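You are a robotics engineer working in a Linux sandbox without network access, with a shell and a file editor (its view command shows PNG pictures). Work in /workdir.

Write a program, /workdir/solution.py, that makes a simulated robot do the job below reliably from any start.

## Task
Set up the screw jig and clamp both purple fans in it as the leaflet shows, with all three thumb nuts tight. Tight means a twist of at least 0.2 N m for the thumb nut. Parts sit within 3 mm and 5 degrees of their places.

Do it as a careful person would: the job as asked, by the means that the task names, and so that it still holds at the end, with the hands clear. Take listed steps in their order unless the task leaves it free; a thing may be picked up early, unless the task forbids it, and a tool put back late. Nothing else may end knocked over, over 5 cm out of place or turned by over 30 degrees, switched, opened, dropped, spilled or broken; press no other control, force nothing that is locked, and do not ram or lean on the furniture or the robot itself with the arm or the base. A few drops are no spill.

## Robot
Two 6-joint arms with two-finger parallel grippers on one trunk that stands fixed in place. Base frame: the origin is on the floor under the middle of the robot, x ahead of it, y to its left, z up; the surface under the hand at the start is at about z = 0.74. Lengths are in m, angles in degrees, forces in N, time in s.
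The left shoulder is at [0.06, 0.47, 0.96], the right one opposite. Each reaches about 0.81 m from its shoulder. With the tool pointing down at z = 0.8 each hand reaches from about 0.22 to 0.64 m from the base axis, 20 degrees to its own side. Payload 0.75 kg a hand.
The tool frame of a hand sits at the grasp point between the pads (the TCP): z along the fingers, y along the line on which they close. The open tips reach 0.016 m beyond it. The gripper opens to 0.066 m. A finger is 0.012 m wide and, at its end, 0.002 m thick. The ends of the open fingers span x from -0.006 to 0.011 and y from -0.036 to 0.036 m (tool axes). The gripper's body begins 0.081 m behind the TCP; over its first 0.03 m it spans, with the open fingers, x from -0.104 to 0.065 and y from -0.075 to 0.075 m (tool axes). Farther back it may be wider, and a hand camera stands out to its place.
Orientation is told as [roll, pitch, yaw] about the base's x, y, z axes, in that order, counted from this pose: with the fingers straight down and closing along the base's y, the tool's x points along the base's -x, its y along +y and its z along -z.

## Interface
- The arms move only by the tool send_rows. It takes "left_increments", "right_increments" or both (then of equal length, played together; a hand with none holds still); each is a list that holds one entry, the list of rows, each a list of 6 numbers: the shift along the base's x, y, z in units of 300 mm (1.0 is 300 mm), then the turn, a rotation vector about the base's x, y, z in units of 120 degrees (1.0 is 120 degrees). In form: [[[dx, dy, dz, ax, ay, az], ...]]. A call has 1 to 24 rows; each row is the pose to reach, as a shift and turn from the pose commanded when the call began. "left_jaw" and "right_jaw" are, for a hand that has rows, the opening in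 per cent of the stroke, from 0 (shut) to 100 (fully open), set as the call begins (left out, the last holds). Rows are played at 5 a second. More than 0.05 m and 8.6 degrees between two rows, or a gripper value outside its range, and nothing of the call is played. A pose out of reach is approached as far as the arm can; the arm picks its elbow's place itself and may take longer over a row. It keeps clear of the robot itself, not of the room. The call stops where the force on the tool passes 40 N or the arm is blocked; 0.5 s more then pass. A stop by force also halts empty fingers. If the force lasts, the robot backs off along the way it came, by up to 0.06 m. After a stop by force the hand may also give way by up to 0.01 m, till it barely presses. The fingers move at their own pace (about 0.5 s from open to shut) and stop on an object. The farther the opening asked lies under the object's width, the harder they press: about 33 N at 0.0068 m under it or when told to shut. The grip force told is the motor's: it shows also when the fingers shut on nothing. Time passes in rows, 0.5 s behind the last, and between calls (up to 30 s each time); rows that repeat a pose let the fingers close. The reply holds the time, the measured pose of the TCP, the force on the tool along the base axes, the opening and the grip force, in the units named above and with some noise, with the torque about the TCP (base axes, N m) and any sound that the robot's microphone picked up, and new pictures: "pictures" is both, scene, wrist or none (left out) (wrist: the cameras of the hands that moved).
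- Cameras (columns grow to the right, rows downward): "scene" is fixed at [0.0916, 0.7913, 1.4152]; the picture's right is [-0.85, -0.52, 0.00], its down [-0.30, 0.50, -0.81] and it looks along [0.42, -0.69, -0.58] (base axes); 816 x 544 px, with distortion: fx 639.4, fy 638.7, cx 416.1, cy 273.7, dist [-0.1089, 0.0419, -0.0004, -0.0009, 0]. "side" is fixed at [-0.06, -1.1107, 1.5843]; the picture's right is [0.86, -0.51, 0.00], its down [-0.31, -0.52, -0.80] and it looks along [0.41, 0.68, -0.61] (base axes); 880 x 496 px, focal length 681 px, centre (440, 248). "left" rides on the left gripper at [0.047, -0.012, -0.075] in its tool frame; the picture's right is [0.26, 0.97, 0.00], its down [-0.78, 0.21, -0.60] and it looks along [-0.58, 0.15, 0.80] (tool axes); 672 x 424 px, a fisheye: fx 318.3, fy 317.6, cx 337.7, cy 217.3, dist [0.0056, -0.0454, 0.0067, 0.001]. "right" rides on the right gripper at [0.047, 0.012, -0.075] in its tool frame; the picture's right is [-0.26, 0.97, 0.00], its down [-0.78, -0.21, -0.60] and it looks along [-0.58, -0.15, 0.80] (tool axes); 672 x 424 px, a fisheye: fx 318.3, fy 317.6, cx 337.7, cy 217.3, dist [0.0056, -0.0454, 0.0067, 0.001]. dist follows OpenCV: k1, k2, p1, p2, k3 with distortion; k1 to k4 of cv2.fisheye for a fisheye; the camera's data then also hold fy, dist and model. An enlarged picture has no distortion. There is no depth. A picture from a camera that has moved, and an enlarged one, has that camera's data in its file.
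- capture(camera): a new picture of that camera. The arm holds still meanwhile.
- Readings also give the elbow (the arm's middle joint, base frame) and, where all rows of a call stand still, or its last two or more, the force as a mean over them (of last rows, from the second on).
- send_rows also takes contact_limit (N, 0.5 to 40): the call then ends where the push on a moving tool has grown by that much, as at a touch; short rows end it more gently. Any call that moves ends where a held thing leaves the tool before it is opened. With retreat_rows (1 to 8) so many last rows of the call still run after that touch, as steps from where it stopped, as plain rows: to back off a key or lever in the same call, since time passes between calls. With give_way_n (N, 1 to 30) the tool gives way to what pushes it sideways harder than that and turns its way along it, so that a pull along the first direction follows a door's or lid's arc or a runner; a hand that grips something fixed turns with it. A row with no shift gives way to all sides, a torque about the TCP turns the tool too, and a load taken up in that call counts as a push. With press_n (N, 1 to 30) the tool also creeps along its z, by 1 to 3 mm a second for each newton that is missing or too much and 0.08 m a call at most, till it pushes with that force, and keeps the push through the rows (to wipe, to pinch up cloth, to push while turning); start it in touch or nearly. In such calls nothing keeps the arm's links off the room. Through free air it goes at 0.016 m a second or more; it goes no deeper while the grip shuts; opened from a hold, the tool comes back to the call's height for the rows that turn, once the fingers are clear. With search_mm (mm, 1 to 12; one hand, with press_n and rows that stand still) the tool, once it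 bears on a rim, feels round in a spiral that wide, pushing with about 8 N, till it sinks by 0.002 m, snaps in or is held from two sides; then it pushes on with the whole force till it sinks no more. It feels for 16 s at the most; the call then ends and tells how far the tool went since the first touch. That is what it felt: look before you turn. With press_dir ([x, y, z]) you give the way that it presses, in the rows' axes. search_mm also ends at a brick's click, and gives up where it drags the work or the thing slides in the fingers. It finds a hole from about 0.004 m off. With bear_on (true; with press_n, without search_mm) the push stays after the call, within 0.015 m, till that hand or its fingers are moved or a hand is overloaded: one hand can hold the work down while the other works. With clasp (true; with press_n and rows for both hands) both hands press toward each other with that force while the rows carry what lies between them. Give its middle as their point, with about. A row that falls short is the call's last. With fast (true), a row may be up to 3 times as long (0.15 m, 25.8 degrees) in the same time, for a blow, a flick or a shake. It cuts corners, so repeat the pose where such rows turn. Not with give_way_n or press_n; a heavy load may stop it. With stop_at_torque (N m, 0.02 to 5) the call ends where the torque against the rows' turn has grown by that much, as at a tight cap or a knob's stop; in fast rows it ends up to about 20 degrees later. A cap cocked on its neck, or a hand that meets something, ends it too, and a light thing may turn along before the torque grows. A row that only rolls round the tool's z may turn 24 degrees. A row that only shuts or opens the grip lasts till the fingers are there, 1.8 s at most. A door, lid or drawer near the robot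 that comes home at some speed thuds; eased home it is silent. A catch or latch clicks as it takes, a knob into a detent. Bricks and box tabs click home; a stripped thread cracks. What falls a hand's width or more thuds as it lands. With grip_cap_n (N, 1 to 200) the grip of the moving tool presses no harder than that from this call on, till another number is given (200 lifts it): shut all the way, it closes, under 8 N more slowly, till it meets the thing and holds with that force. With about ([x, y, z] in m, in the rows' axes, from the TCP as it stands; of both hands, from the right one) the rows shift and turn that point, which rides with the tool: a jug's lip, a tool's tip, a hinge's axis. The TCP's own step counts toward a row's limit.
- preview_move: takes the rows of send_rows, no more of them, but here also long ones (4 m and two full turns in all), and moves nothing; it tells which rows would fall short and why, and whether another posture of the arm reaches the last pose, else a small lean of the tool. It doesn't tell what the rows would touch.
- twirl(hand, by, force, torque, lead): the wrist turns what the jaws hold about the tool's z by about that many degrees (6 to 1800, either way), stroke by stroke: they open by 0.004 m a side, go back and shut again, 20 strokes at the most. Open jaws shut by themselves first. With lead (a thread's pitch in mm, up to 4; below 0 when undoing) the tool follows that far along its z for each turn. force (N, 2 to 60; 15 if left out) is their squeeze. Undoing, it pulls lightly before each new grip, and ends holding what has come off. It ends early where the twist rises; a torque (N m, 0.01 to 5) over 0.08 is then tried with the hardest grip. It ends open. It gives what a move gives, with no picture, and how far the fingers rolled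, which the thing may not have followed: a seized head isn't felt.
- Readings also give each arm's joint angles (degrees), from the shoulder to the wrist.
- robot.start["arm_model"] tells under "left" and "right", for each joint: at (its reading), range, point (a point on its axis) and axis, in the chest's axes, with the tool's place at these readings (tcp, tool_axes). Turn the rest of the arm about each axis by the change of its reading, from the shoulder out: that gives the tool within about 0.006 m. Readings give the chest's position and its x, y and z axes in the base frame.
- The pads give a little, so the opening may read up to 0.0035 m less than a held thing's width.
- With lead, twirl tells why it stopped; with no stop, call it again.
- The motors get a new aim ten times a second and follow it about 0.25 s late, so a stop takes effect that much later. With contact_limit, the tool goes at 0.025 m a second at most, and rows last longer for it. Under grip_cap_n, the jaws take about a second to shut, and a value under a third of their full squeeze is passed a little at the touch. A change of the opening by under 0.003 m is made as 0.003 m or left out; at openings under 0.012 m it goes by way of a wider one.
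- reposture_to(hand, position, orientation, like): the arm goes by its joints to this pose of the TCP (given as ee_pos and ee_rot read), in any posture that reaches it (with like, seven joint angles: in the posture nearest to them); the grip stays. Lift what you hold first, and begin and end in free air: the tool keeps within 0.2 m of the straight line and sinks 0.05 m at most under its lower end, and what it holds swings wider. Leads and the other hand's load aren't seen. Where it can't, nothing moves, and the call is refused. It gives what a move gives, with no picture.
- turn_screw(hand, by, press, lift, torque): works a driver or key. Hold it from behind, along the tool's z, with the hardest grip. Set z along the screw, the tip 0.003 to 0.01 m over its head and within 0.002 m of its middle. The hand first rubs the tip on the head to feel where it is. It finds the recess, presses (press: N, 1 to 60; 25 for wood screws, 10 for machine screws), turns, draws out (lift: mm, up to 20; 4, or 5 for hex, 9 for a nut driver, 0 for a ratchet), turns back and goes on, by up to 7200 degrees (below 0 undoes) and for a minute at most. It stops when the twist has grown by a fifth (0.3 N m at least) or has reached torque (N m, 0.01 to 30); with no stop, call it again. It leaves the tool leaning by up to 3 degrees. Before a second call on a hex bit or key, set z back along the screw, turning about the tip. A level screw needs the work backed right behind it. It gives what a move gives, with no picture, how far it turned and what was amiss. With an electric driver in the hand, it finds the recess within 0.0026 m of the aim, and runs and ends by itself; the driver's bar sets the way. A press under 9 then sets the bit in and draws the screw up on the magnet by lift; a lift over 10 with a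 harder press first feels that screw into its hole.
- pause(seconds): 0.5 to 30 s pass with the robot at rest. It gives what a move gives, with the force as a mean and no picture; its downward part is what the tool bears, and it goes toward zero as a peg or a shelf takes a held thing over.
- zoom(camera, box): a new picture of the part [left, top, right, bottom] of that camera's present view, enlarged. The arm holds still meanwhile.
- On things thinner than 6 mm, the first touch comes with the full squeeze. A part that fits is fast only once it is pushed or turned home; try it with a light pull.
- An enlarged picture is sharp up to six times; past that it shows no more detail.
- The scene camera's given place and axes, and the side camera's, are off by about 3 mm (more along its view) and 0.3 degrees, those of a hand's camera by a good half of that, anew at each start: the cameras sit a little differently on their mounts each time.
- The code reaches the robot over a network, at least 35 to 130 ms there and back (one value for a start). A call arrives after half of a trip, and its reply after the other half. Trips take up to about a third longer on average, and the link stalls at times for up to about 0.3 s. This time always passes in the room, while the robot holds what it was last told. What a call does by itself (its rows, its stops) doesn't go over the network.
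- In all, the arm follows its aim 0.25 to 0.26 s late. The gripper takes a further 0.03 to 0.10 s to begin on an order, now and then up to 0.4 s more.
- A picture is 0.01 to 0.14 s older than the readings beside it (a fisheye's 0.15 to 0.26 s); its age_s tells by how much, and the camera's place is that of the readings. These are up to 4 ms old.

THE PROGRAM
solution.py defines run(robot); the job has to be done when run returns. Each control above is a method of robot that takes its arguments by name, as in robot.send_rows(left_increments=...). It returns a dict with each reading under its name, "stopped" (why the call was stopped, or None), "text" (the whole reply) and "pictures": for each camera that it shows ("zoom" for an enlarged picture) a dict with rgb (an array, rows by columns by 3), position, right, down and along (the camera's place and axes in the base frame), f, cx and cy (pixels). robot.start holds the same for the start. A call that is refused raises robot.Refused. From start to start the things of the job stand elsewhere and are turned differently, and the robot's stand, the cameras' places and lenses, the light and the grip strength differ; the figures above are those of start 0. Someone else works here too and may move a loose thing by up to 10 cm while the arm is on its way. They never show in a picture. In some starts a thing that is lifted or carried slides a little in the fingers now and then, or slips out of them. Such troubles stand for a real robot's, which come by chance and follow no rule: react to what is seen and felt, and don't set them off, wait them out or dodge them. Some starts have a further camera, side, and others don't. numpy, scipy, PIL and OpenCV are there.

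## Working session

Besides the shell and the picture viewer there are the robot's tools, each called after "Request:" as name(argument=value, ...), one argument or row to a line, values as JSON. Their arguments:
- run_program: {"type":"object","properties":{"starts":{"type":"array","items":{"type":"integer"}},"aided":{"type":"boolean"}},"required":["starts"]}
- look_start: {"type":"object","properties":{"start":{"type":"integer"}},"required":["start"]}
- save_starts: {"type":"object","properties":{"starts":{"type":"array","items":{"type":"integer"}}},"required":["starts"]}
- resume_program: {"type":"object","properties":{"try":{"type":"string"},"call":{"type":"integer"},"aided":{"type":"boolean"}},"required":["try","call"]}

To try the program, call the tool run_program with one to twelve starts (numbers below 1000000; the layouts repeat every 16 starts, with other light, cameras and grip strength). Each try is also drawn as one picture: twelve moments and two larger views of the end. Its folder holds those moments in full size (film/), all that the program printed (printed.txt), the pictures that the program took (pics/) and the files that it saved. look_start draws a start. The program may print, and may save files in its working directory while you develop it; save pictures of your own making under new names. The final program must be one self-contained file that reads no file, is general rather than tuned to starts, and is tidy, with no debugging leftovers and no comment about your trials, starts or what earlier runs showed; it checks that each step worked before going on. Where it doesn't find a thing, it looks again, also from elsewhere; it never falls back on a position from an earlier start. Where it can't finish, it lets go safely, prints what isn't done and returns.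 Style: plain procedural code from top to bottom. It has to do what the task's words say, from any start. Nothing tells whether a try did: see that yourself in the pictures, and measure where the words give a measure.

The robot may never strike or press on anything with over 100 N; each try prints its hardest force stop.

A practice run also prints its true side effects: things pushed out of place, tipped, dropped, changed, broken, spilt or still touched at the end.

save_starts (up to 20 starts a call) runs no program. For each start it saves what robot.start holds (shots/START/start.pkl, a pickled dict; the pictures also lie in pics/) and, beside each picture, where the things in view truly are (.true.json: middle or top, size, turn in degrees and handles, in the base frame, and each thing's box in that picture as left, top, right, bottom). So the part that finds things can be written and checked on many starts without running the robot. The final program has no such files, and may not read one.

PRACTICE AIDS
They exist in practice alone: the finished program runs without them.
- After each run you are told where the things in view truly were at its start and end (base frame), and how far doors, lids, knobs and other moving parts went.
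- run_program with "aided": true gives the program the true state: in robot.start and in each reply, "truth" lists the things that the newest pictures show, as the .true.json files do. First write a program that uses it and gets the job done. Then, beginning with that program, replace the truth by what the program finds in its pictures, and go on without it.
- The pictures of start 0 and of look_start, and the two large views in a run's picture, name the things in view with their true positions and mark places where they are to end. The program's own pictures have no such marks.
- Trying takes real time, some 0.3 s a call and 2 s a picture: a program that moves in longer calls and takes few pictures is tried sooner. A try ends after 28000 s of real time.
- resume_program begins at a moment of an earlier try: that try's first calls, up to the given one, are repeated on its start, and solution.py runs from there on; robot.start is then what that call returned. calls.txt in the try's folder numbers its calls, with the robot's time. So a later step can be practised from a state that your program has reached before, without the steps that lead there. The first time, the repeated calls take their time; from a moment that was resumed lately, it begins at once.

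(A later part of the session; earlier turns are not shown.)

```bash
cd /workdir && cat src/60_scene.py
```

```text
# ---------------------------------------------------------------- what stands where
# WORLD holds the plate's pose, the leaflet, the loose things and the parts that are in place.
# A loose thing has a rest: its pose over a level frame on the ground below its middle.

TABLE, PLATE_TOP = 740, 758
WORKPLACE, CELL = np.array([(120, -720), (850, 720)]), 5
UPRIGHT, LYING, FLIPPED = np.eye(4), turn('y', 90), turn('y', 180)
ROUND = ('pin', 'sleeve', 'bush', 'nut')
COUNTS = {'pin': 4, 'saddle': 2, 'tail stop': 1, 'fan': 2, 'sleeve': 2, 'bridge': 1, 'bush': 4, 'clamp bar': 1, 'nut': 3, 'rack': 1}


def resting(kind, axes):
    points = apply(axes, SHAPES[kind]['cloud'])
    return shift(*-(points.min(0) + points.max(0))[:2] / 2, -points[:, 2].min()) @ axes


# For each part, the ways in which it can rest. Each is a quarter turn from the one before.
RESTS = {kind: [resting(kind, axes) for axes in ways] for kind, ways in {
    'pin': [UPRIGHT, LYING], 'sleeve': [UPRIGHT, LYING], 'bush': [UPRIGHT, LYING, FLIPPED], 'nut': [UPRIGHT, LYING, FLIPPED],
    'saddle': [UPRIGHT, turn('x', 90), FLIPPED], 'tail stop': [UPRIGHT], 'fan': [turn('y', -3.7)], 'bridge': [UPRIGHT],
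    'clamp bar': [UPRIGHT], 'rack': [UPRIGHT]}.items()}


def level(pose, height):
    return shift(*pose[:2, 3], height) @ turn('z', bearing(pose[:3, 0]))


def loose_thing(kind, rest, ground):
    return {'kind': kind, 'pose': ground @ rest, 'rest': rest, 'height': ground[2, 3]}


def ground_of(thing):
    return level(thing['pose'] @ invert(thing['rest']), thing['height'])


def plate():
    return thing_at('plate', WORLD['plate'])


def seated():
    return moved(WORLD['seated'], WORLD['plate'])


def everything(*but):
    return [thing for thing in [plate(), *seated(), *WORLD['fixed'], *WORLD['loose']] if all(thing is not other for other in but)]


def all_but(pose):
    return [thing for thing in everything() if norm(thing['pose'] - pose) > 0.01]


def held_things(hand, tool):
    return moved([ARMS[hand]['held']], tool) if ARMS[hand]['held'] else []


def known(kind):
    things = WORLD['loose'] + WORLD['seated'] + [arm['held'] for arm in ARMS.values() if arm['held']]
    return [thing for thing in things if thing['kind'] == kind]


def covered_by(view, things, swell):
    """The pixels that the things cover."""
    size = view['rgb'].shape[1::-1]
    pixels = np.stack(np.meshgrid(*(np.arange(1.5, n, 4) for n in size)), -1)
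    eye = view['pose'][:3, 3]
    hits = np.isfinite(first_hit(eye, eye + sight_lines(view, pixels.reshape(-1, 2)), things, swell))
    hits = hits.reshape(pixels.shape[:2]) | ~in_picture(view, pixels)
    return cv2.resize(hits.astype(np.float32), size) > 0.2


def scan(views, grid, height, inside, outside):
    """Of a grid of x, y and yaw, the level frame whose inside points look whitest and whose outside ones least so."""
    x, y, yaw = (values.reshape(-1, 1) for values in np.meshgrid(*grid))
    local = np.vstack([inside, outside])
    flat = (local[:, 0] + 1j * local[:, 1]) * np.exp(1j * np.radians(yaw)) + x + 1j * y
    points = np.stack([flat.real, flat.imag, 0 * x + local[:, 2] + height], -1)
    scores = 0
    for view in views:
        votes = (tint(view, 'white') - 0.5) * ~covered_by(view, view['hand'], 1)
        scores = scores + lookup(votes, project(view, points))
    weights = np.r_[np.full(len(inside), 1 / len(inside)), np.full(len(outside), -1 / len(outside))]
    best = np.argmax(scores @ weights)
    return shift(x[best, 0], y[best, 0], height) @ turn('z', yaw[best, 0])


def by_plate_in_view(views, pose):
    return sorted(views, key=lambda view: -len(outline(view, [thing_at('plate', pose)], [], 6)))


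def spot_plate(views):
    """Finds the plate anywhere on the table: the view that shows it best, its pose there and the fit."""
    inside = box(np.linspace(-125, 125, 5), np.linspace(-105, 105, 4), (0,))
    outside = np.vstack([box((-170, 170), (-100, -35, 35, 100), (-18,)), box((-120, -40, 40, 120), (-150, 150), (-18,))])
    seed = scan(views, (np.arange(300, 700, 20), np.arange(-300, 301, 20), np.arange(0, 180, 10)), PLATE_TOP, inside, outside)
    for view in by_plate_in_view(views, seed)[:3] * 2:
        for yaw in (0, 180, 90, 270):
            guess = thing_at('plate', seed @ turn('z', yaw))
            doubt = doubt_about(guess, view['tool'], (5, 5, 5, 2.5, 2.5, 2.5)) + doubt_about(guess, seed, (12, 12, 1, 0, 0, 4))
            result = fit(view, [guess], moved(WORLD['seated'], guess['pose']), doubt)
            if result['share'] > 0.78 and result['count'] > 200:
                return view, result['motion'] @ guess['pose'], result
    return None


def learn_from_plate(view, seen, result):
    back = WORLD['plate'] @ invert(seen)
    covariance = 9 * result['covariance'] + np.diag([0.05, 0.05, 0.05, 0.01, 0.01, 0.01]) ** 2
    learn_errors(view['owner'], view['joints'], back @ view['tool'], apply(back, result['centre']), covariance)


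def lock_on_plate(view, least=100):
    """Follows the plate's drift and corrects the arm's errors. Tells whether the plate was where the view should show it."""
    view, hand = placed(view), view['owner']
    others = WORLD['loose'] + held_things(hand, view['tool'])
    if len(outline(view, [plate()], seated() + others)) < 1.2 * least:
        return True
    own = tool_doubt(hand, view['joints'], middle(plate()))
    own = own + doubt_about(plate(), view['tool'], (0.25, 0.25, 0.25, 0.05, 0.05, 0.05))
    for drift, jig in ((WORLD['drift'], []), (WORLD['drift'] + 10, seated())):
        slide = doubt_about(plate(), WORLD['plate'], np.array([1, 1, 0, 0, 0, 0.4]) * drift)
        result = best_fit(view, [plate()] + jig, others if jig else seated() + others, 4 * own + slide)
        say('  lock', hand, result['share'], result['count'], result['surprise'], drift, to_twist(result['motion'], middle(plate())))
        if result['share'] > 0.65:
            seen = result['motion'] @ WORLD['plate']
            twist = slide @ np.linalg.solve(slide + own + 9 * result['covariance'], to_twist(result['motion'], middle(plate())))
            WORLD.update(plate=level(from_twist(twist, middle(plate())) @ WORLD['plate'], PLATE_TOP), drift=0.3 * WORLD['drift'])
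            learn_from_plate(view, seen, result)
            return True
    return False


def spot_leaflet(views):
    """The leaflet's lower part shows white against the table. Its frame lies under the middle of its foot."""
    def on_card(across, up):
        return box((0,), across, up) @ np.array([[0, 0, 0], [0, 1, 0], [0.468, 0, 0.884]])
    inside = np.vstack([on_card(np.linspace(-195, 195, 8), (12, 60)), on_card((-198, 198), (110, 160))])
    outside = np.vstack([box((-18,), np.linspace(-190, 190, 10), (0,)), on_card((-228, 228), (10, 50, 90, 130))])
    x, y = WORLD['plate'][:2, 3]
    pose = scan(views, (x + np.arange(130, 400, 15), y + np.arange(-240, 241, 20), np.arange(-45, 46, 5)), TABLE, inside, outside)
    fine = np.linspace(-1, 1, 9)
    pose = scan(views, (pose[0, 3] + 16 * fine, pose[1, 3] + 24 * fine, bearing(pose[:3, 0]) + 6 * fine), TABLE, inside, outside)
    return thing_at('leaflet', pose)


def odd_edges(view):
    """The patches of edges on the bare plate that nothing known explains: a grey part shows there by nothing else."""
    grey = cv2.GaussianBlur(np.sqrt(view['rgb'].mean(2).astype(np.float32) + 12) * 20, (0, 0), 0.8)
    edges = (np.hypot(cv2.Sobel(grey, cv2.CV_32F, 1, 0), cv2.Sobel(grey, cv2.CV_32F, 0, 1)) > 26).astype(np.uint8)
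    for pixel in project(view, outline(view, [plate()], seated(), 2)[:, :3]).round().astype(int).tolist():
        cv2.circle(edges, pixel, 3, 0, -1)
    edges[~covered_by(view, [plate()], -1) | covered_by(view, seated() + WORLD['loose'], 2)] = 0
    return ndimage.binary_fill_holes(cv2.morphologyEx(edges, cv2.MORPH_CLOSE, np.ones((9, 9))))


def patches(view, missing):
    """The patches of a part's colour in the workplace: distance, the parts that it may be, and pixels."""
    hidden = covered_by(view, WORLD['fixed'], 8) | covered_by(view, view['hand'] + held_things(view['owner'], view['tool']), 1)
    jig = covered_by(view, [plate()] + seated(), 3)
    ground = (tint(view, 'table') > 0.5) | jig | covered_by(view, WORLD['loose'], 1)
    found = []
    for colour in {SHAPES[kind]['colour'] for kind in RESTS}:
        kinds = [kind for kind in RESTS if SHAPES[kind]['colour'] == colour]
        sought = [kind for kind in kinds if kind in missing]
        mask = tint(view, colour) > 0.5
        alike = [thing for thing in seated() + WORLD['loose'] if SHAPES[thing['kind']]['colour'] == colour]
        masks = [(kinds, mask & ~(jig & (colour in ('white', 'black'))) & ~covered_by(view, alike, 1.5))]
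        if sought and colour in ('white', 'black'):
            masks.append((sought, odd_edges(view) if colour == 'white' else mask & jig & ~covered_by(view, alike, 1.5)))
        for kinds, mask in masks:
            mask = cv2.morphologyEx((mask & ~hidden).astype(np.uint8), cv2.MORPH_CLOSE, np.ones((3, 3)))
            _, labels, stats, centres = cv2.connectedComponentsWithStats(cv2.morphologyEx(mask, cv2.MORPH_OPEN, np.ones((2, 2))))
            for label in np.flatnonzero(stats[1:, cv2.CC_STAT_AREA] > 30) + 1:
                place = on_level(view, centres[label], TABLE + 10)
                distance = norm(place - view['pose'][:3, 3])
                if (place[:2] < WORKPLACE[0]).any() or (place[:2] > WORKPLACE[1]).any() or distance > 560:
                    continue
                patch = (labels == label).astype(np.uint8)
                ring = (cv2.dilate(patch, np.ones((11, 11))) > cv2.dilate(patch, np.ones((5, 5)))) & ~hidden
                if ring.any() and ground[ring].mean() > 0.5:
                    cut = (cv2.dilate(patch, np.ones((5, 5))).astype(bool) & hidden).any()
                    found.append((distance + 300 * cut, kinds, np.argwhere(patch)[:, ::-1].astype(float)))
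    return found


def ground_height(place):
    return PLATE_TOP if (np.abs(apply(invert(WORLD['plate']), place)[:2]) < (145, 125)).all() else TABLE


def on_end(thing):
    return thing['kind'] in ROUND and abs(thing['pose'][2, 2]) > 0.9


def refit(view, thing, sigmas, others, more_doubt=0):
    """Fits a loose thing: the thing where the view shows it, the fit, how well it matches and how much of it is in view."""
    spin = np.r_[0, 0, 0, thing['pose'][:3, 2]] * (thing['kind'] in ROUND)
    no_spin = np.eye(6) - np.outer(spin, spin)
    doubt = no_spin @ doubt_about(thing, ground_of(thing), sigmas) @ no_spin
    result = best_fit(view, [thing], others, doubt + more_doubt, 0.75, 3 if thing.get('leaning') else 2)
    pose = result['motion'] @ thing['pose']
    match, shown = overlap(view, thing_at(thing['kind'], pose), others)
    ground = level(pose @ invert(thing['rest']), thing['height'])
    rest = invert(ground) @ pose if thing.get('leaning') else thing['rest']
    return dict(result, thing=dict(thing, pose=ground @ rest, rest=rest), score=match + 0.7 * result['share'] * (match > 0.55), shown=shown)


def guesses(view, kind, pixels, heights):
    """The rests and rough places in which a part would make about this patch."""
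    area, cloud = cv2.contourArea(cv2.convexHull(pixels.astype(np.float32))), SHAPES[kind]['cloud']
    for (number, rest), height in itertools.product(enumerate(RESTS[kind]), heights):
        size = np.ptp(apply(rest, cloud), axis=0)
        flat = on_level(view, pixels, height + 0.6 * size[2])[:, :2]
        axis = np.linalg.eigh(np.cov(flat.T))[1]
        centre = axis @ ((flat @ axis).min(0) + (flat @ axis).max(0)) / 2
        squat = number == 1 and kind in ('bush', 'nut')
        for yaw in range(0, 360, 60 if squat else 180 if kind == 'fan' or (number, kind) == (1, 'saddle') else 360):
            guess = loose_thing(kind, rest, shift(*centre, height) @ turn('z', bearing(axis[:, 1]) + yaw))
            outer = cv2.convexHull(project(view, apply(guess['pose'], cloud)).astype(np.float32))
            if 0.4 < area / cv2.contourArea(outer) < 1.7:
                yield guess, (2 + size[0] / 25, 2 + size[1] / 25, 1.5, 0.3, 0.3, 18 if squat else 6), 0.06 * (number > 0)


def identify(view, kinds, pixels, missing, others):
    """The part that best explains a patch of colour, if any does. A part that has gone missing may lie on or against others."""
    eye, centre = view['pose'][:3, 3], pixels.mean(0)
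    heights, tried = [ground_height(on_level(view, centre, PLATE_TOP + 8))], []
    line = sight_lines(view, centre[None])
    behind = eye[2] + line[0, 2] * first_hit(eye, eye + line, others)[0]
    for kind in kinds:
        for guess, sigmas, cost in guesses(view, kind, pixels, heights + [behind] * int(kind in missing and behind > heights[0] + 4)):
            seen = refit(view, guess, sigmas, others)
            if seen['shown'] > (0.5 if kind in missing else 0.7):
                tried.append((seen['score'] - cost, seen['thing']))
            if seen['score'] > 1.55 and not cost:
                break
    for _, thing in sorted(tried, key=lambda pair: -pair[0])[:3]:
        propped = thing['kind'] in missing and clearance(moved([thing], shift(0, 0, 9)), others, 8) < 8
        if propped and max(pair[0] for pair in tried) < 1.45:
            seen = refit(view, dict(thing, pose=shift(0, 0, 5) @ thing['pose'], leaning=True), (6, 6, 6, 10, 10, 10), others)
            tried.append((seen['score'] - 0.12, seen['thing']))
    score, thing = max(tried, key=lambda pair: pair[0], default=(0, None))
    if thing and score > 1: say('  identify', thing['kind'], score, middle(thing), thing['pose'][2, :3], thing.get('leaning'))
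    grey_on_plate = thing and SHAPES[thing['kind']]['colour'] == 'white' and thing['height'] > TABLE
    return thing if score > (1.42 if grey_on_plate else 1.15) else None


def notice(views, missing=()):
    """Adds the things that the views show and that are not known yet, the nearest first."""
    found = [(rank, view, kinds, pixels) for view in views for rank, kinds, pixels in patches(view, missing)]
    for _, view, kinds, pixels in sorted(found, key=lambda patch: patch[0]):
        eye, colour = view['pose'][:3, 3], SHAPES[kinds[0]]['colour']
        hues = ('yellow', 'brass', 'orange') if colour in ('yellow', 'brass', 'orange') else (colour,)
        alike = [thing for thing in seated() + WORLD['loose'] if SHAPES[thing['kind']]['colour'] in hues
                 or (thing['kind'] in ('fan', 'rack') and colour in ('white', 'black'))]
        explained = np.isfinite(first_hit(eye, eye + sight_lines(view, pixels[::1 + len(pixels) // 60]), alike, 5)).mean() > 0.6
        wanted = [kind for kind in kinds if kind in missing and len(known(kind)) < COUNTS[kind]]
        if explained and not (wanted and len(pixels) > 120):
            continue
        thing = identify(view, wanted if explained else kinds, pixels, wanted, everything())
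        apart = thing and all(norm(middle(thing) - middle(other)) > 9 for other in WORLD['loose'] + seated())
        if apart and clearance([thing], WORLD['loose'] + seated(), 1) > (-5 if wanted else -2):
            WORLD['loose'].append(thing)
            say('  noticed', thing['kind'], middle(thing), thing['pose'][2, :3])


def map_table(views):
    """A grid over the workplace that tells where the table is."""
    x, y = np.meshgrid(*(np.arange(low, high, CELL) for low, high in WORKPLACE.T))
    points, bare = np.stack([x, y, 0 * x + TABLE], -1), np.zeros(x.shape, bool)
    for view in views:
        pixels = project(view, points)
        bare |= (lookup(tint(view, 'table'), pixels) > 0.5) & in_picture(view, pixels)
    labels = ndimage.label(ndimage.binary_opening(bare, iterations=2))[0]
    cells = np.argwhere(labels == 1 + np.bincount(labels.ravel())[1:].argmax())[:, ::-1].astype(np.int32)
    top = cv2.fillConvexPoly(np.zeros(x.shape, np.uint8), cv2.convexHull(cells), 1) > 0
    near = np.zeros(x.shape, bool)
    for thing in WORLD['loose']:
        shape = SHAPES[thing['kind']]
        local = apply(invert(thing['pose']), points)
        near |= ((local > shape['low'] - 30) & (local < shape['high'] + 30)).all(-1)
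    return top & (bare | near)
```

```bash
cd /workdir && cat src/70_plan.py src/75_travel.py src/80_survey.py
```

```text
# ---------------------------------------------------------------- choosing hands and grips
# A grip is the tool's pose in the part's frame. The tool may lean about the line on which the
# fingers close, which adds to the arm's reach.

# For each part: its width between the fingers, and its holds. A hold tells where along the part
# it lies, how far over the part's foot the fingertips stay, and what it costs.
WIDTHS = {'pin': 12, 'saddle': 22, 'tail stop': 16, 'fan': 36, 'sleeve': 20, 'bridge': 30, 'bush': 15, 'clamp bar': 42, 'nut': 27.5}
HOLDS = {'pin': [(0, 21, 0), (0, 28, 1.5)], 'saddle': [(-24, 4, 0), (24, 4, 0)],
         'tail stop': [(0, 4, 0), (-22, 4, 1), (22, 4, 1)], 'fan': [(-64, 11, 0), (-80, 11, 0.5)],
         'sleeve': [(0, 13, 0)], 'bridge': [(0, 1.5, 0), (-25, 1.5, 1.5), (25, 1.5, 1.5)], 'bush': [(0, 12, 0)],
         'clamp bar': [(0, 1, 0), (-20, 1, 0.8), (20, 1, 0.8), (-40, 1, 3), (-56, 1, 7), (-68, 1, 12)], 'nut': [(0, 5.5, 0)]}
# Holds in which a part can be turned over by a quarter: height, yaw, the tool's mean lean, and the width between the fingers.
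TURNING = {'pin': [(26, 0, 45, 12)], 'sleeve': [(18, 0, 45, 20)], 'bush': [(16, 0, 45, 15), (11.5, 0, 135, 15)],
           'nut': [(10.5, 0, 45, 27.5), (7.5, 0, 135, 27.5)], 'saddle': [(9.5, 90, 45, 60), (8, 90, 135, 60)]}
# For each step of the leaflet: the part, the height over its seat at which it enters, and its seats on the plate.
STEPS = [('pin', 12, [shift(x, 92.3, -12) for x in (-99.3, -24.7, 24.7, 99.3)]),
         ('saddle', 12, [shift(x, -61.5, 0) for x in (-62, 62)]),
         ('tail stop', 12, [shift(0, -96.5, 0)]),
         ('fan', 26, [shift(x, 55, 0) @ turn('z', 90) for x in (-62, 62)]),
         ('sleeve', 57, [shift(x, -61.5, 0) for x in (-118, 118)]),
         ('bridge', 24.5, [shift(0, -61.5, 32.5)]),
         ('bush', 9.5, [shift(x, -61.5, 33) for x in (-72.5, -51.5, 51.5, 72.5)]),
         ('clamp bar', 22.5, [shift(0, 55, 42.2)]),
         ('nut', 7, [shift(-118, -61.5, 50), shift(118, -61.5, 50), shift(0, 55, 57.7)])]
FULL_REACH, HOVER, LET_GO, OPEN_BY = 602, 10, 30, 10


def pointing(place, yaw=0, lean=0):
    return shift(*place) @ turn('z', yaw) @ turn('y', -lean) @ DOWN


def grip_at(x, tips, yaw, lean):
    """The grip whose fingertips stay this far over the part's foot."""
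    grip = pointing((x, 0, 0), yaw, lean) @ shift(-3.4, 0, -8)
    return shift(0, 0, tips - apply(grip, [(-1.5, 0, 15.5), (8.35, 0, 15.5)])[:, 2].min()) @ grip


def grips_of(kind):
    """Each grip has its hand, the tool's pose, its cost, and the width that it spans."""
    grips = []
    leans = (-40, -20, 0, 10, 20, 30, 40, 45, 50, 55, 60)
    for (x, tips, cost), yaw, lean in itertools.product(HOLDS[kind], (0, 180) if kind == 'fan' else (0,), leans):
        grips.append((grip_at(x, tips, yaw, lean), cost + (lean / 30) ** 2 + 1.5 * (lean < 0), WIDTHS[kind]))
    for (height, yaw, lean, width), sign, more in itertools.product(TURNING.get(kind, ()), (-1, 1), (-10, 0, 10)):
        grips.append((pointing((0, 0, height), yaw, sign * (lean + more)) @ shift(-3.4, 0, -13), 8 + width / 5 * (yaw > 0), width))
    if kind == 'fan':
        for tilt, yaw, lean in itertools.product((-22, 22), (0, 180), (20, 30, 40)):
            grip = shift(-70, 0, 19.5) @ turn('x', tilt) @ pointing((0, 0, 0), yaw, lean) @ shift(-3.4, 0, -9)
            grips.append((grip, 7 + (lean / 30) ** 2, 39.4))
    return [{'hand': hand, 'pose': pose, 'cost': cost, 'width': width} for hand in HANDS for pose, cost, width in grips]


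GRIPS = {kind: grips_of(kind) for kind in HOLDS}


def like_poses(kind, pose, step=12):
    """The poses in which the part looks the same."""
    yaws = (0,) if kind == 'fan' else range(0, 360, step) if on_end(thing_at(kind, pose)) else (0, 180)
    poses = [pose @ turn('z', yaw) for yaw in yaws]
    if kind in ('pin', 'sleeve') and abs(pose[2, 2]) < 0.9:
        poses += [other @ shift(0, 0, SHAPES[kind]['high'][2]) @ turn('y', 180) for other in poses]
    return poses


def strain(hand, tool):
    """How awkward the pose is for the arm; infinite if it is beyond it."""
    joints, reach = rough_joints(hand, tool)
    if reach > FULL_REACH or (joints < LIMITS[0]).any() or (joints > LIMITS[1]).any() or joints[4] < 12:
        return np.inf
    ends = np.maximum([(reach - 540) / 30, (reach - 590) / 6, (joints[1] - 64.5) / 2, (22 - joints[4]) / 8], 0)
    return ends @ ends + (joints[3] / 90) ** 2 + (joints[5] / 180) ** 4


def backed_off(tool, share=1.0):
    """The pose from which the hand comes down on a part."""
    return shift(0, 0, share * 20) @ tool @ shift(0, 0, -share * 35)


def opening(width):
    return min(width + OPEN_BY, STROKE)


def room_for(hand, tool, gap, things):
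    """How far the hand stays from these things; the fingertips may come closer to the table and the plate."""
    shapes = hand_things(hand, tool, gap)
    lows = [apply(shape['pose'], SHAPES[shape['kind']]['cloud'])[:, 2].min() - TABLE for shape in shapes]
    return min(lows[2] - 3, 4 * lows[0] + 4, 4 * lows[1] + 4, clearance(shapes, things, 8))


def crowding(place, grip, stance, taking):
    """The cost of working in this stance, for lack of room or of reach on the way in and out."""
    hand, tool, others = grip['hand'], stance['pose'] @ grip['pose'], place['others']
    above = shift(0, 0, place['entry'] + HOVER) @ tool
    empty = [tool] + [backed_off(tool, share) if taking else shift(0, 0, share * LET_GO) @ tool for share in (0.5, 1)]
    cost, room = max(strain(hand, above) - strain(hand, tool), 0) + 0.1 * strain(hand, empty[2]), 8
    if stance['askew']:
        room = min(clearance([thing_at(place['kind'], stance['pose'])], others, 8),
                   room_for(hand, tool, STROKE, [thing_at(place['kind'], place['pose'])]) - 1)
    for pose, gap in [(pose, stance['gap']) for pose in empty] + [(above, grip['width'])]:
        if cost < np.inf and room > place['least room']:
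            room = min(room, room_for(hand, pose, gap, others))
    return cost + (max(6 - room, 0) / 2.5) ** 2 if room > place['least room'] else np.inf


def station(kind, pose, entry, others, grips, thorough=False):
    """A place where a part is taken or put, with the stances in which each grip reaches it, the easiest first.

    A thorough station also lets a long part be taken askew: it swings into line as the fingers close.
    """
    options, likes = {}, like_poses(kind, pose, 4 if thorough else 12)
    swings = (0, -15, 15, -25, 25, -35, 35) if thorough and not entry and kind not in ROUND else (0,)
    for number, grip in enumerate(grips):
        stances = []
        for like, swing in itertools.product(likes if norm((pose - shoulder_of(grip['hand']))[:2, 3]) < 850 else [], swings):
            if (like @ grip['pose'])[2, 2] < -0.45:
                like = from_twist(np.eye(6)[5] * swing, apply(like @ grip['pose'], (3.4, 0, 8))) @ like if swing else like
                cost = strain(grip['hand'], like @ grip['pose']) + (10 + abs(swing) / 5 if swing else 0)
                stances.append({'cost': cost, 'pose': like, 'askew': swing != 0, 'gap': STROKE if swing else opening(grip['width'])})
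        stances = sorted((stance for stance in stances if stance['cost'] < np.inf), key=lambda stance: stance['cost'])
        if stances:
            options[number] = stances
    return {'kind': kind, 'pose': pose, 'entry': entry, 'others': others, 'grips': grips, 'options': options, 'checked': {},
            'least room': 0 if thorough else 1}


def best_stance(place, number, taking):
    """The cheapest stance in which a grip takes the part from a station, or puts it there."""
    if (number, taking) not in place['checked']:
        best = {'cost': np.inf}
        for stance in place['options'].get(number, ()):
            if stance['cost'] < best['cost'] and (taking or not stance['askew']):
                cost = stance['cost'] + crowding(place, place['grips'][number], stance, taking)
                best = dict(stance, cost=cost) if cost < best['cost'] else best
        place['checked'][number, taking] = best
    return place['checked'][number, taking]


def plan_carry(source, goal, limit):
    """The cheapest way to carry a part from one station to another, if it costs less than the limit."""
    grips, plan = source['grips'], None
    bounds = {number: grips[number]['cost'] + 0.5 * stances[0]['cost'] + goal['options'][number][0]['cost']
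              for number, stances in source['options'].items() if number in goal['options']}
    for number in sorted(bounds, key=bounds.get):
        if bounds[number] >= limit:
            break
        put = best_stance(goal, number, False)
        take = best_stance(source, number, True) if put['cost'] < np.inf else put
        if grips[number]['cost'] + 0.5 * take['cost'] + put['cost'] < limit:
            limit = grips[number]['cost'] + 0.5 * take['cost'] + put['cost']
            plan = {'cost': limit, 'grip': grips[number], 'number': number, 'take': take, 'put': put['pose']}
    return plan


def best_grips(place, count, taking):
    """The cheapest grips at a station, each with the cost of its stance added."""
    grips, best = place['grips'], []
    for number in sorted(place['options'], key=lambda number: grips[number]['cost'] + place['options'][number][0]['cost']):
        cost = grips[number]['cost'] + best_stance(place, number, taking)['cost']
        if cost < np.inf:
            best.append(dict(grips[number], cost=cost))
        if len(best) == count:
            break
    return best


def is_free(spot, others):
    """Whether a part can be set down there: on the bare table or the plate, and clear of the other things."""
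    shape = SHAPES[spot['kind']]
    half = (shape['high'] - shape['middle']) * (0.8, 0.5, 0) + 15
    foot = apply(spot['pose'], shape['middle'] + box(np.linspace(-1, 1, 7), (-1, 0, 1), (0,)) * half)
    if spot['height'] == TABLE:
        ground = lookup(WORLD['table'], (foot[:, :2] - WORKPLACE[0]) / CELL).all()
    else:
        ground = (np.abs(apply(invert(WORLD['plate']), foot)[:, :2]) < (145, 86)).all()
    return ground and clearance([spot], others[1:], 12) >= 12 and clearance(moved([spot], shift(0, 0, 9)), others[:1], 8) >= 8


def stopovers(kind, rest, others, near, *grip_sets):
    """Free spots for a part near a place, first those that suit one grip of each set."""
    yaws = (0,) if on_end(thing_at(kind, rest)) else range(0, 360, 15)
    x, y, yaw = (values.ravel() for values in np.meshgrid(range(210, 640, 10), range(-440, 441, 20), yaws))
    costs = 0.003 * np.hypot(x - near[0], y - near[1])
    for grips in grip_sets:
        options = [np.full(len(x), np.inf)]
        for grip, like in itertools.product(grips, like_poses(kind, rest)):
            tool, shoulder = like @ grip['pose'], shoulder_of(grip['hand'])[:3, 3]
            wrist = apply(tool, (0, 0, -200))
            flat = complex(*wrist[:2]) * np.exp(1j * np.radians(yaw)) + x + 1j * y - complex(*shoulder[:2])
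            reach = np.hypot(np.abs(flat), wrist[2] + TABLE - shoulder[2])
            askew = wrap(yaw + bearing(tool[:3, 1]) - 90 - np.angle(flat, deg=True))
            if tool[2, 2] < -0.45:
                options.append(grip['cost'] + (np.maximum(np.abs(reach - 430) - 100, 0) / 30) ** 2 + (askew / 90) ** 2)
        costs = costs + np.min(options, 0)
    found = []
    on_plate = (np.abs(apply(invert(WORLD['plate']), np.c_[x, y, 0 * x])[:, :2]) < (145, 125)).all(1)
    costs[on_plate & (len(yaws) > 1)] = np.inf
    for i in np.argsort(costs)[:min(8000, np.isfinite(costs).sum())]:
        spot = loose_thing(kind, rest, shift(x[i], y[i], ground_height((x[i], y[i], TABLE))) @ turn('z', yaw[i]))
        if all(norm(difference(spot['pose'], other)) > 35 for other in found) and is_free(spot, others):
            found.append(spot['pose'])
            yield spot


def source_of(thing, thorough):
    """The station at which a loose thing is taken. Grips that have failed on it cost more."""
    failed = thing.get('failed', ())
    grips = [dict(grip, cost=grip['cost'] + 5 * failed.count(number) + 3 * len(failed))
             for number, grip in enumerate(GRIPS[thing['kind']])]
    return station(thing['kind'], thing['pose'], thing.get('entry', 0), everything(thing), grips, thorough)


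def plan_filling(things, entry, seats, thorough):
    """The next move towards filling the first of these seats: straight there, or by way of one stopover."""
    kind, sources = things[0]['kind'], [source_of(thing, thorough) for thing in things]
    put = WORLD['plate'] @ seats[0]
    goal = station(kind, put, entry, everything(*things[:len(things) == 1]), GRIPS[kind], thorough)
    best, limit = None, np.inf
    for thing, source in zip(things, sources):
        plan = plan_carry(source, goal, limit)
        if plan:
            best, limit = dict(plan, thing=thing, seat=seats[0], entry=entry), plan['cost']
    pairs = [pair for pair in zip(things, sources) if limit > 7 and best_grips(pair[1], 1, True)]
    for thing, source in sorted(pairs, key=lambda pair: norm((pair[0]['pose'] - put)[:3, 3]))[:2]:
        spare = [dict(loose_thing(kind, UPRIGHT, WORLD['plate'] @ seat), entry=entry) for seat in seats[1:]]
        spare = [spot for spot in spare if kind != 'nut' and 'entry' not in thing and clearance([spot], WORLD['loose'], 3) >= 3]
        free = stopovers(kind, RESTS[kind][0], everything(thing), put[:3, 3], best_grips(source, 6, True), best_grips(goal, 6, False))
        for count, spot in enumerate(itertools.chain(spare, free)):
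            if count > (6 if best else 25):
                break
            between = station(kind, spot['pose'], spot.get('entry', 0), everything(thing), GRIPS[kind])
            extra = 3 + 4 * thing.get('moves', 0) + 1.5 * ('entry' in spot)
            second = plan_carry(between, goal, limit - extra)
            first = second and plan_carry(source, between, limit - extra - second['cost'])
            if first:
                limit = first['cost'] + second['cost'] + extra
                best = dict(first, thing=thing, spot=spot, entry=spot.get('entry', 0), cost=limit)
    return best


def plan_easing(thing):
    """A move that brings a thing nearer the middle of the table, and upright or a quarter turn nearer to that."""
    kind, source = thing['kind'], source_of(thing, True)
    for rest in RESTS[kind][:2]:
        spots = stopovers(kind, rest, everything(thing), (380, 0.3 * thing['pose'][1, 3]), best_grips(source, 8, True))
        for spot in itertools.islice(spots, 25):
            plan = plan_carry(source, station(kind, spot['pose'], 0, everything(thing), GRIPS[kind]), np.inf)
            if plan and (angle_between(spot['pose'][2, :3], thing['pose'][2, :3]) > 20 or norm(middle(spot) - middle(thing)) > 40):
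                return dict(plan, thing=thing, spot=spot, entry=0)
    return None


def plan_move(kind, entry, seats):
    """The next move towards filling these seats. A part on the plate comes first, and so does the farthest seat."""
    things = [thing for thing in WORLD['loose'] if thing['kind'] == kind]
    side = sum(thing['pose'][1, 3] - WORLD['plate'][1, 3] for thing in things if 'moves' not in thing)
    home = shoulder_of('left' if side > 0 else 'right')
    seats = sorted(seats, key=lambda seat: -norm((WORLD['plate'] @ seat - home)[:2, 3]))
    on_plate = [[thing] for thing in things if thing['height'] != TABLE or thing.get('leaning')]
    for group in on_plate + [things] * (len(things) > len(on_plate)):
        for first in range(len(seats)):
            plans = [plan_filling(group, entry, seats[first:], False)]
            if not plans[0] or plans[0]['cost'] > 30:
                plans.append(plan_filling(group, entry, seats[first:], True))
            if any(plans):
                return min(filter(None, plans), key=lambda plan: plan['cost'])
        plan = next(filter(None, map(plan_easing, sorted(group, key=lambda thing: thing.get('moves', 0)))), None)
        if plan:
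            return plan
    return None

# ---------------------------------------------------------------- finding a way

def moving_things(hand, joints):
    tool = true_frames(hand, joints)[6]
    return hand_things(hand, tool, ARMS[hand]['gap']) + held_things(hand, tool)


def lowest(things):
    return min(apply(thing['pose'], SHAPES[thing['kind']]['cloud'])[:, 2].min() for thing in things)


def raised(hand, joints, height, elbow):
    """The posture with the elbow bent this far at least, and the shoulder lifted till hand and load are over this height."""
    joints = joints.copy()
    bend = max(elbow - joints[2], 0)
    joints[1:3] += (-0.6 * bend, bend)
    while lowest(moving_things(hand, joints)) < height and joints[1] > LIMITS[0, 1]:
        joints[1] -= 1
    return joints


def least_room(hand, path):
    """How far the hand and its load stay clear of the margin, which narrows towards both ends of the path."""
    arm, things, least = ARMS[hand], everything(), 0
    ends = [true_frames(hand, joints)[6][:3, 3] for joints in (arm['joints'], path[-1])]
    for first, last in zip([arm['joints'], *path], path):
        for joints in joint_steps(hand, first, last, 14):
            shapes = moving_things(hand, joints)
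            margin = min(22, 0.25 * min(norm(shapes[2]['pose'][:3, 3] - end) for end in ends))
            least = min(least, lowest(shapes) - TABLE - margin, clearance(shapes, things, margin) - margin)
    return least


def way_to(hand, goal):
    """The lowest of several ways to a pose that is clear of everything, or else the roomiest."""
    start, end, ways = ARMS[hand]['joints'], joints_for(hand, goal), []
    for height, elbow in ((805, -90), (830, -90), (860, -90), (860, 0), (890, 25)):
        path = [raised(hand, start, height, -90), raised(hand, start, height, elbow),
                raised(hand, end, height, elbow), raised(hand, end, height, -90), end]
        path = [joints for joints, before in zip(path, [start, *path]) if norm(joints - before) > 0.01] or [end]
        ways.append((least_room(hand, path), -len(ways), path))
        if ways[-1][0] >= 0:
            break
    say('  way', hand, [round(float(way[0]), 1) for way in ways])
    return max(ways, key=lambda way: way[:2])[2]


def rise(hand, height):
    return follow(hand, line_to(hand, shift(0, 0, height) @ tool_of(hand)), 10)


def lift_clear(hand):
    """Lifts the hand straight up while it is close to anything."""
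    for _ in range(3):
        shapes = moving_things(hand, ARMS[hand]['joints'])
        if clearance(shapes, everything(), 4) < 4 or lowest(shapes) < TABLE + 10:
            rise(hand, 22)


def travel(hand, goal):
    """Goes to a pose, after the other arm has made room."""
    for other in HANDS:
        if other != hand:
            park(other)
    ARMS[hand]['parked'] = False
    lift_clear(hand)
    return follow(hand, way_to(hand, goal), 32)


def parking_place(hand):
    return pointing((250, 480 * SIDE[hand], 1020), 0, -15)


def park(hand):
    for _ in range(3):
        if not ARMS[hand]['parked']:
            lift_clear(hand)
            ARMS[hand]['parked'] = follow(hand, way_to(hand, parking_place(hand)))


def vantages(hand, point, distance):
    """Poses from which the hand's camera looks at a point, the easiest first."""
    poses, mount = [], ARMS[hand]['mount']
    for yaw, lean, extra in itertools.product(range(-150, 181, 30), (-30, -15, 0, 15, 30), (0, 60, 120)):
        tool = pointing(point, yaw, lean)
        tool = shift(*point - apply(tool @ mount, (0, -0.12 * distance, distance + extra))) @ tool
        poses.append((strain(hand, tool) + ((lean + 10) / 30) ** 2 + extra / 30, tool))
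    for cost, tool in sorted(poses, key=lambda pair: pair[0]):
        if cost < np.inf and tool[2, 3] > TABLE + 60 and clearance(hand_things(hand, tool, STROKE), everything(), 25) >= 25:
            yield tool

# ---------------------------------------------------------------- the survey

SURVEY = [(320, 500, 0), (450, 500, 15), (450, 310, 15), (450, 120, 10), (320, 120, 0), (320, 310, 0)]


def views_from(hand, stands):
    views = []
    for x, y, lean in stands:
        follow(hand, [joints_for(hand, pointing((x, y * SIDE[hand], 1020), 0, lean))])
        views.append(look(hand))
    return views


def calibrate(hand):
    """Looks at the plate from three sides."""
    done = []
    for tool in vantages(hand, WORLD['plate'][:3, 3], 250):
        if all(norm(difference(tool, other)[3:]) > 50 for other in done) and travel(hand, tool):
            done.append(tool)
            view = look(hand)
            lock_on_plate(view)
            yield view
        if len(done) == 3:
            return


def survey():
    """Finds the plate, the leaflet, the loose things and the table. Tells whether the plate was found."""
    home = {hand: [joints_for(hand, parking_place(hand))] for hand in HANDS}
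    views = []
    follow('right', home['right'])
    for hand in HANDS:
        own = views_from(hand, SURVEY[::-1])
        found = spot_plate(own)
        if not found:
            own += views_from(hand, [(400, 200, -10), (380, 20, 0), (450, 40, 25), (380, 300, 25)])
            found = spot_plate(own)
        if not found:
            return False
        ARMS[hand]['parked'] = follow(hand, home[hand])
        if hand == HANDS[0]:
            WORLD['plate'] = level(found[1], PLATE_TOP)
        learn_from_plate(*found)
        for view in by_plate_in_view([placed(view) for view in own], WORLD['plate']):
            if view['joints'] is not found[0]['joints']:
                lock_on_plate(view)
        views += own
    WORLD['fixed'] = [spot_leaflet([placed(view) for view in views])]
    for hand in HANDS[::-1]:
        views += calibrate(hand)
    views = [placed(view) for view in views]
    WORLD['fixed'] = [spot_leaflet(views)]
    notice(views)
    WORLD['table'] = map_table(views)
    return True
```

```bash
cd /workdir && cat src/82_tracking.py src/85_handling.py
```

```text
# ---------------------------------------------------------------- keeping track of things

def is_loose(thing):
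    return any(other is thing for other in WORLD['loose'])


def forget(thing):
    WORLD['loose'] = [other for other in WORLD['loose'] if other is not thing]


def lose(kind, place):
    WORLD['lost'].append((kind, np.r_[place[:2], ground_height(place)]))


def refresh(view):
    """Follows the things that have shifted a little, forgets those that are gone, and adds the new ones."""
    view = placed(view)
    for thing in list(WORLD['loose']):
        if norm(middle(thing) - view['pose'][:3, 3]) < 340 and 'entry' not in thing:
            others = everything(thing) + held_things(view['owner'], view['tool'])
            match, shown = overlap(view, thing, others)
            if shown > 0.5 and match < 0.6:
                seen = refit(view, thing, (4, 4, 1.5, 0.3, 0.3, 4), others)
                say('  refit', thing['kind'], middle(thing), middle(seen['thing']), seen['score'], seen['shown'])
                if seen['score'] > 0.85:
                    thing.update(seen['thing'])
                elif seen['shown'] > 0.5:
                    forget(thing)
                    lose(thing['kind'], middle(thing))
    notice([view], [kind for kind in COUNTS if len(known(kind)) < COUNTS[kind]])


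def look_at(point, side=0):
    """Looks at a point from over the table, from one of several sides. Returns the view, if there is one."""
    sides = []
    for hand in sorted(HANDS, key=lambda hand: -SIDE[hand] * point[1]):
        for tool in vantages(hand, point, 260) if len(sides) <= side and not ARMS[hand]['held'] else ():
            if all(norm(difference(tool, other)[3:]) > 50 for _, other in sides):
                sides.append((hand, tool))
            if len(sides) > side:
                break
    if not sides or not travel(*sides[-1]):
        return None
    set_gap(sides[-1][0], STROKE)
    view = look(sides[-1][0])
    found = not lock_on_plate(view, 250) and spot_plate([view])
    if found:
        WORLD.update(plate=level(found[1], PLATE_TOP), drift=2)
        lock_on_plate(view)
    return placed(view)


def seek(kind, count, everywhere=True):
    """Looks about till this many parts of a kind are known: where one was lost, then all over the table."""
    lost = [place for other, place in WORLD['lost'][::-1] if other == kind][:2]
    side = np.sign(sum(thing['pose'][1, 3] for thing in known(kind) if is_loose(thing)) or 1)
    grid = [np.array([x, y * sign, TABLE]) for sign in (side, -side) for y in (300, 500, 120) for x in (380, 620)]
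    looks = [(place, side) for side in range(3) for place in lost]
    if everywhere:
        looks += [(place, side) for side in range(2) for place in grid + [WORLD['plate'][:3, 3]]]
    for place, side in looks:
        if len(known(kind)) >= count:
            break
        say('  seeking', kind, place, side)
        view = look_at(place, side)
        if view:
            refresh(view)
    return len(known(kind)) >= count

# ---------------------------------------------------------------- picking

def locate(hand, thing):
    """The motion that brings a loose thing to where the hand's camera sees it; None if it is gone or lies another way."""
    view, others, shape = look(hand), everything(thing), SHAPES[thing['kind']]
    sigmas = (4, 4, 4, 4, 4, 4) if thing.get('leaning') else (2.5 + shape['radius'] / 20, 3, 0.5, 0.2, 0.2, 3)
    seen = refit(view, thing, sigmas, others, 2 * tool_doubt(hand, view['joints'], middle(thing)))
    say('  locate', seen['share'], seen['count'], seen['score'], seen['shown'], to_twist(seen['motion'], middle(thing)))
    there = seen['share'] > 0.45 and seen['score'] > 1
    if there:
        thing.update(seen['thing'])
    if there and seen['score'] < 1.45 and 'entry' not in thing:
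        other = identify(view, [thing['kind']], project(view, apply(thing['pose'], shape['cloud'])), [thing['kind']], others)
        if other and angle_between(other['pose'][2, :3], thing['pose'][2, :3]) > 7 and thing.get('doubted', 0) < 2:
            thing.update(other, leaning=other.get('leaning'), doubted=thing.get('doubted', 0) + 1)
            say('NOTE lies otherwise', thing['pose'][2, :3])
            return None
    if not there:
        forget(thing)
        lose(thing['kind'], middle(thing))
    refresh(view)
    return seen['motion'] if is_loose(thing) else None


def settle(hand, goal, allowed, pace=12):
    """Goes straight to a pose, and again while it misses by more than allowed."""
    for _ in range(4):
        if not follow(hand, line_to(hand, goal), pace):
            return False
        miss = difference(goal, tool_of(hand))
        say('  settle', miss)
        if norm(miss[:3]) < allowed:
            break
    return norm(miss[:3]) < 2.5 * allowed


def let_go(hand):
    """Takes the strain off the arm, opens the fingers and lifts them clear."""
    arm = ARMS[hand]
    follow(hand, [arm['joints']], learn=0)
    set_gap(hand, opening(arm['held']['width']))
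    arm['held'] = None
    rise(hand, LET_GO)


def holds(hand):
    return -4.5 < ARMS[hand]['gap'] - ARMS[hand]['held']['width'] < 3.5


def measure_held(hand, view):
    """Fits the part in the fingers. Tells whether the view shows it."""
    view, held = placed(view), ARMS[hand]['held']
    part, results = held_things(hand, view['tool'])[0], []
    for scale in (1, 3, 7):
        doubt = doubt_about(part, view['tool'], np.array([1, 0.3, 1, 1.5, 0.5, 1]) * 0.3)
        columns = frame_rates([view['tool']], middle(part)) * np.array([2, 0.3, 2, 1, 2.5, 0.7]) * scale
        if all(result['share'] < (0.8 if scale == 3 else 0.6) for result in results):
            results.append(best_fit(view, [part], everything(), doubt + columns @ columns.T, 0.8, 2))
    result = max(results, key=lambda result: result['share'] * result['count'])
    pose = invert(view['tool']) @ result['motion'] @ part['pose']
    if held['kind'] in ROUND:
        pose = pose @ turn('z', bearing(pose[1, :3]) - 90)
    say('  held', result['share'], result['count'], difference(pose, held['pose']))
    if result['share'] > 0.45:
        held['pose'] = pose
    return result['share'] > 0.45


def pick(plan, lift):
    """Tells whether the part is in the hand and off the ground."""
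    thing, grip, take = plan['thing'], plan['grip'], plan['take']
    hand, tool = grip['hand'], take['pose'] @ grip['pose']
    if not travel(hand, backed_off(tool)):
        return False
    set_gap(hand, STROKE if room_for(hand, tool_of(hand), STROKE, everything()) > 4 else take['gap'])
    motion = locate(hand, thing)
    if motion is None or norm(difference(motion @ tool, tool)[:3]) > 25:
        return False
    tool = motion @ tool
    thing['failed'] = thing.get('failed', ()) + (plan['number'],)
    if min(room_for(hand, backed_off(tool, share), take['gap'], everything(thing)) for share in (0, 0.5)) < -2.5:
        return False
    set_gap(hand, take['gap'])
    if not (settle(hand, backed_off(tool, 0.45), 3 if take['gap'] - grip['width'] > 8 else 1.5) and settle(hand, tool, 2.2, 8)):
        rise(hand, LET_GO)
        return False
    set_gap(hand, 0)
    ARMS[hand]['held'] = dict(thing_at(thing['kind'], invert(grip['pose'])), width=grip['width'], moves=thing.get('moves', 0))
    say('  gripped', ARMS[hand]['gap'], difference(tool, tool_of(hand)))
    if not holds(hand):
        ARMS[hand]['held']['width'] = max(grip['width'], ARMS[hand]['gap'])
        let_go(hand)
        refresh(look(hand))
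        return False
    forget(thing)
    return rise(hand, lift) and holds(hand) and measure_held(hand, look(hand))


# ---------------------------------------------------------------- placing

def held_pose(hand):
    return tool_of(hand) @ ARMS[hand]['held']['pose']


def held_grip(hand):
    return {'hand': hand, 'pose': invert(ARMS[hand]['held']['pose']), 'cost': 0, 'width': ARMS[hand]['held']['width']}


def part_miss(hand, put):
    """How the held part's foot would have to move to sit at put."""
    return difference(put, held_pose(hand))


def lower_to(hand, put, height, pace, learn=1):
    return follow(hand, line_to(hand, shift(0, 0, height) @ put @ held_grip(hand)['pose']), pace, learn)


def wiggle(hand, put, radius, depth):
    """Bears down a little harder, draws towards the seat and circles, so that a chamfer can lead the part in."""
    arm = ARMS[hand]
    miss = part_miss(hand, put) * SIDEWAYS * 0.7
    swing = 0 if arm['held']['kind'] in ROUND else 0.4 * np.degrees(radius / SHAPES[arm['held']['kind']]['radius'])
    centre = apply(arm['aim'] @ invert(tool_of(hand)), put[:3, 3])
    aims = []
    for row in range(1, 18):
        size, angle = min(1, row / 3, (17 - row) / 3), row * np.pi / 4
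        circling = size * np.array([radius * np.cos(angle), radius * np.sin(angle), 0, 0, 0, swing * np.sin(0.6 * angle)])
        aims.append(from_twist(circling + miss + (0, 0, -depth, 0, 0, 0), centre) @ arm['aim'])
    arm['trim'] = arm['trim'] + miss
    return play(hand, aims)


def slide_home(hand, put, entry):
    """Lowers the part from its entry to its seat, and wiggles wherever it sticks."""
    arm, height, stuck = ARMS[hand], entry + 1, 0
    trim = arm['trim']
    while stuck < (5 if entry else 1):
        before = height
        if stuck:
            moving = wiggle(hand, put, 1 + stuck, 3 * (stuck < 3))
        else:
            moving = lower_to(hand, put, max(height - (7 if height > entry - 3 else 25), -4), 3 if height > entry - 3 else 6, 0)
        height = -part_miss(hand, put)[2]
        say('  slide', stuck, part_miss(hand, put), arm['force'])
        WORLD['drift'] += 0.15 * (entry > 0) + 3 * (not moving)
        if height < 1.3 or not moving:
            break
        stuck = 0 if height < before - 3 else stuck + 1
    arm['trim'] = trim
    follow(hand, [arm['joints']], learn=0)


def off_seat(pose, put, kind):
    """How far the corners of a part lie from their places, at the most."""
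    shape = SHAPES[kind]
    corners = box(*np.c_[shape['low'], shape['high']]) * ((0, 0, 1) if kind in ROUND else (1, 1, 1))
    return np.abs(apply(pose, corners) - apply(put, corners)).max()


def best_put(hand, put, entry):
    """Of the like poses at a place, the one that best suits the part as it lies in the fingers, or None."""
    place = station(ARMS[hand]['held']['kind'], put, entry, everything(), [held_grip(hand)], True)
    return best_stance(dict(place, **{'least room': -1.5}), 0, False).get('pose')


def hover(hand, put, entry):
    """Brings the held part over its place, as low as leaves room to spare."""
    tools = [shift(0, 0, entry + HOVER + more) @ put @ held_grip(hand)['pose'] for more in range(0, 37, 6)]
    tool = next((tool for tool in tools if room_for(hand, tool, ARMS[hand]['gap'], everything()) >= 7), tools[-1])
    return follow(hand, line_to(hand, tool), 8) if norm(difference(tool, tool_of(hand))) < 25 else travel(hand, tool)


def close_in(hand, put, entry):
    """Lowers the held part, in corrected steps, to just over its entry."""
    for height in [*np.arange(-part_miss(hand, put)[2] - 9, entry + 9, -9), entry + 4, entry + 3, entry + 2.5]:
        if not lower_to(hand, put, height, 5):
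            return False
        say('  near', part_miss(hand, put))
        if height < entry + 5 and off_seat(shift(0, 0, part_miss(hand, put)[2]) @ held_pose(hand), put, ARMS[hand]['held']['kind']) < 1.3:
            break
    return True


def place(hand, put, entry):
    """Brings the held part to a seat (entry above 0) or a free spot and lets it go there. Returns its pose, or None."""
    kind = ARMS[hand]['held']['kind']
    for attempt in range(5):
        put = best_put(hand, put, entry)
        if put is None or not hover(hand, put, entry):
            return None
        view, before, expected = look(hand), WORLD['plate'], put @ held_grip(hand)['pose']
        locked = lock_on_plate(view)
        measured = holds(hand) and measure_held(hand, view)
        if not entry:
            refresh(view)
        put = WORLD['plate'] @ invert(before) @ put if entry else put
        if not (locked and measured if entry else ARMS[hand]['gap'] > 5) or clearance([thing_at(kind, put)], WORLD['loose'], 2) < 2:
            return None
        if norm(difference(put @ held_grip(hand)['pose'], expected)) > 10:
            continue
        if not close_in(hand, put, entry):
            return None
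        slide_home(hand, put, entry)
        if ARMS[hand]['gap'] < 5:
            return None
        measure_held(hand, look(hand))
        height, off = -part_miss(hand, put)[2], off_seat(held_pose(hand), put, kind)
        say('  home', height < 3 and off < 4, part_miss(hand, put), off)
        if height < 3 and off < 4 or not entry and (attempt or height < 4):
            let_go(hand)
            return put
        rise(hand, entry + HOVER + 8 - height)
    return None


def lies_at(view, kind, put):
    """Whether the view shows the part in this place."""
    view, part = placed(view), thing_at(kind, put)
    doubt = doubt_about(part, put, (1.5, 1.5, 1.5, 1, 1, 1)) * (kind not in ROUND) + doubt_about(part, put, (1, 1, 1, 0.5, 0.5, 0))
    result = best_fit(view, [part], everything(), doubt)
    off, (match, _) = off_seat(result['motion'] @ put, put, kind), overlap(view, part, everything())
    say('  check', kind, result['share'], result['count'], off, match)
    return result['share'] > 0.45 and result['count'] > 15 and off < 3 and match > 0.5


def confirm(hand, kind, put):
    """Checks that a part stayed where it was let go, if need be from other sides too."""
    before, view = WORLD['plate'], look(hand)
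    lock_on_plate(view)
    for side in range(3):
        view = look_at(put[:3, 3], side - 1) if side else view
        on_plate = ground_height(put[:3, 3]) == PLATE_TOP
        if view and lies_at(view, kind, WORLD['plate'] @ invert(before) @ put if on_plate else put):
            return True
    lose(kind, put[:3, 3])
    return False


def set_down(hand):
    """Frees the hand of a part that cannot go on: it is put on the table, as level as the grip allows."""
    held, grip = ARMS[hand]['held'], held_grip(hand)
    kind = held['kind']
    hanging = resting(kind, make_pose((DOWN @ held['pose'])[:3, :3], np.zeros(3)))
    spots = (spot for rest in RESTS[kind] + [hanging]
             for spot in itertools.islice(stopovers(kind, rest, everything(), tool_of(hand)[:3, 3], [grip]), 12)
             if best_put(hand, spot['pose'], 0) is not None)
    for spot in itertools.islice(spots, 4):
        if ARMS[hand]['gap'] > 5 and place(hand, spot['pose'], 0) is not None:
            if confirm(hand, kind, spot['pose']):
                WORLD['loose'].append(dict(spot, moves=held['moves'] + 1))
            return
    lose(kind, held_pose(hand)[:3, 3])
    let_go(hand)


def recover(hand):
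    """After a move that failed: sets down what the hand still holds, and looks for what it has lost."""
    held = ARMS[hand]['held']
    if held:
        count = len(known(held['kind']))
        set_gap(hand, 0)
        say('FAILED while holding', ARMS[hand]['gap'])
        WORLD['drift'] += 1
        if ARMS[hand]['gap'] > 5:
            measure_held(hand, look(hand))
            set_down(hand)
        else:
            lose(held['kind'], held_pose(hand)[:3, 3])
            ARMS[hand]['held'] = None
        seek(held['kind'], count, False)
```

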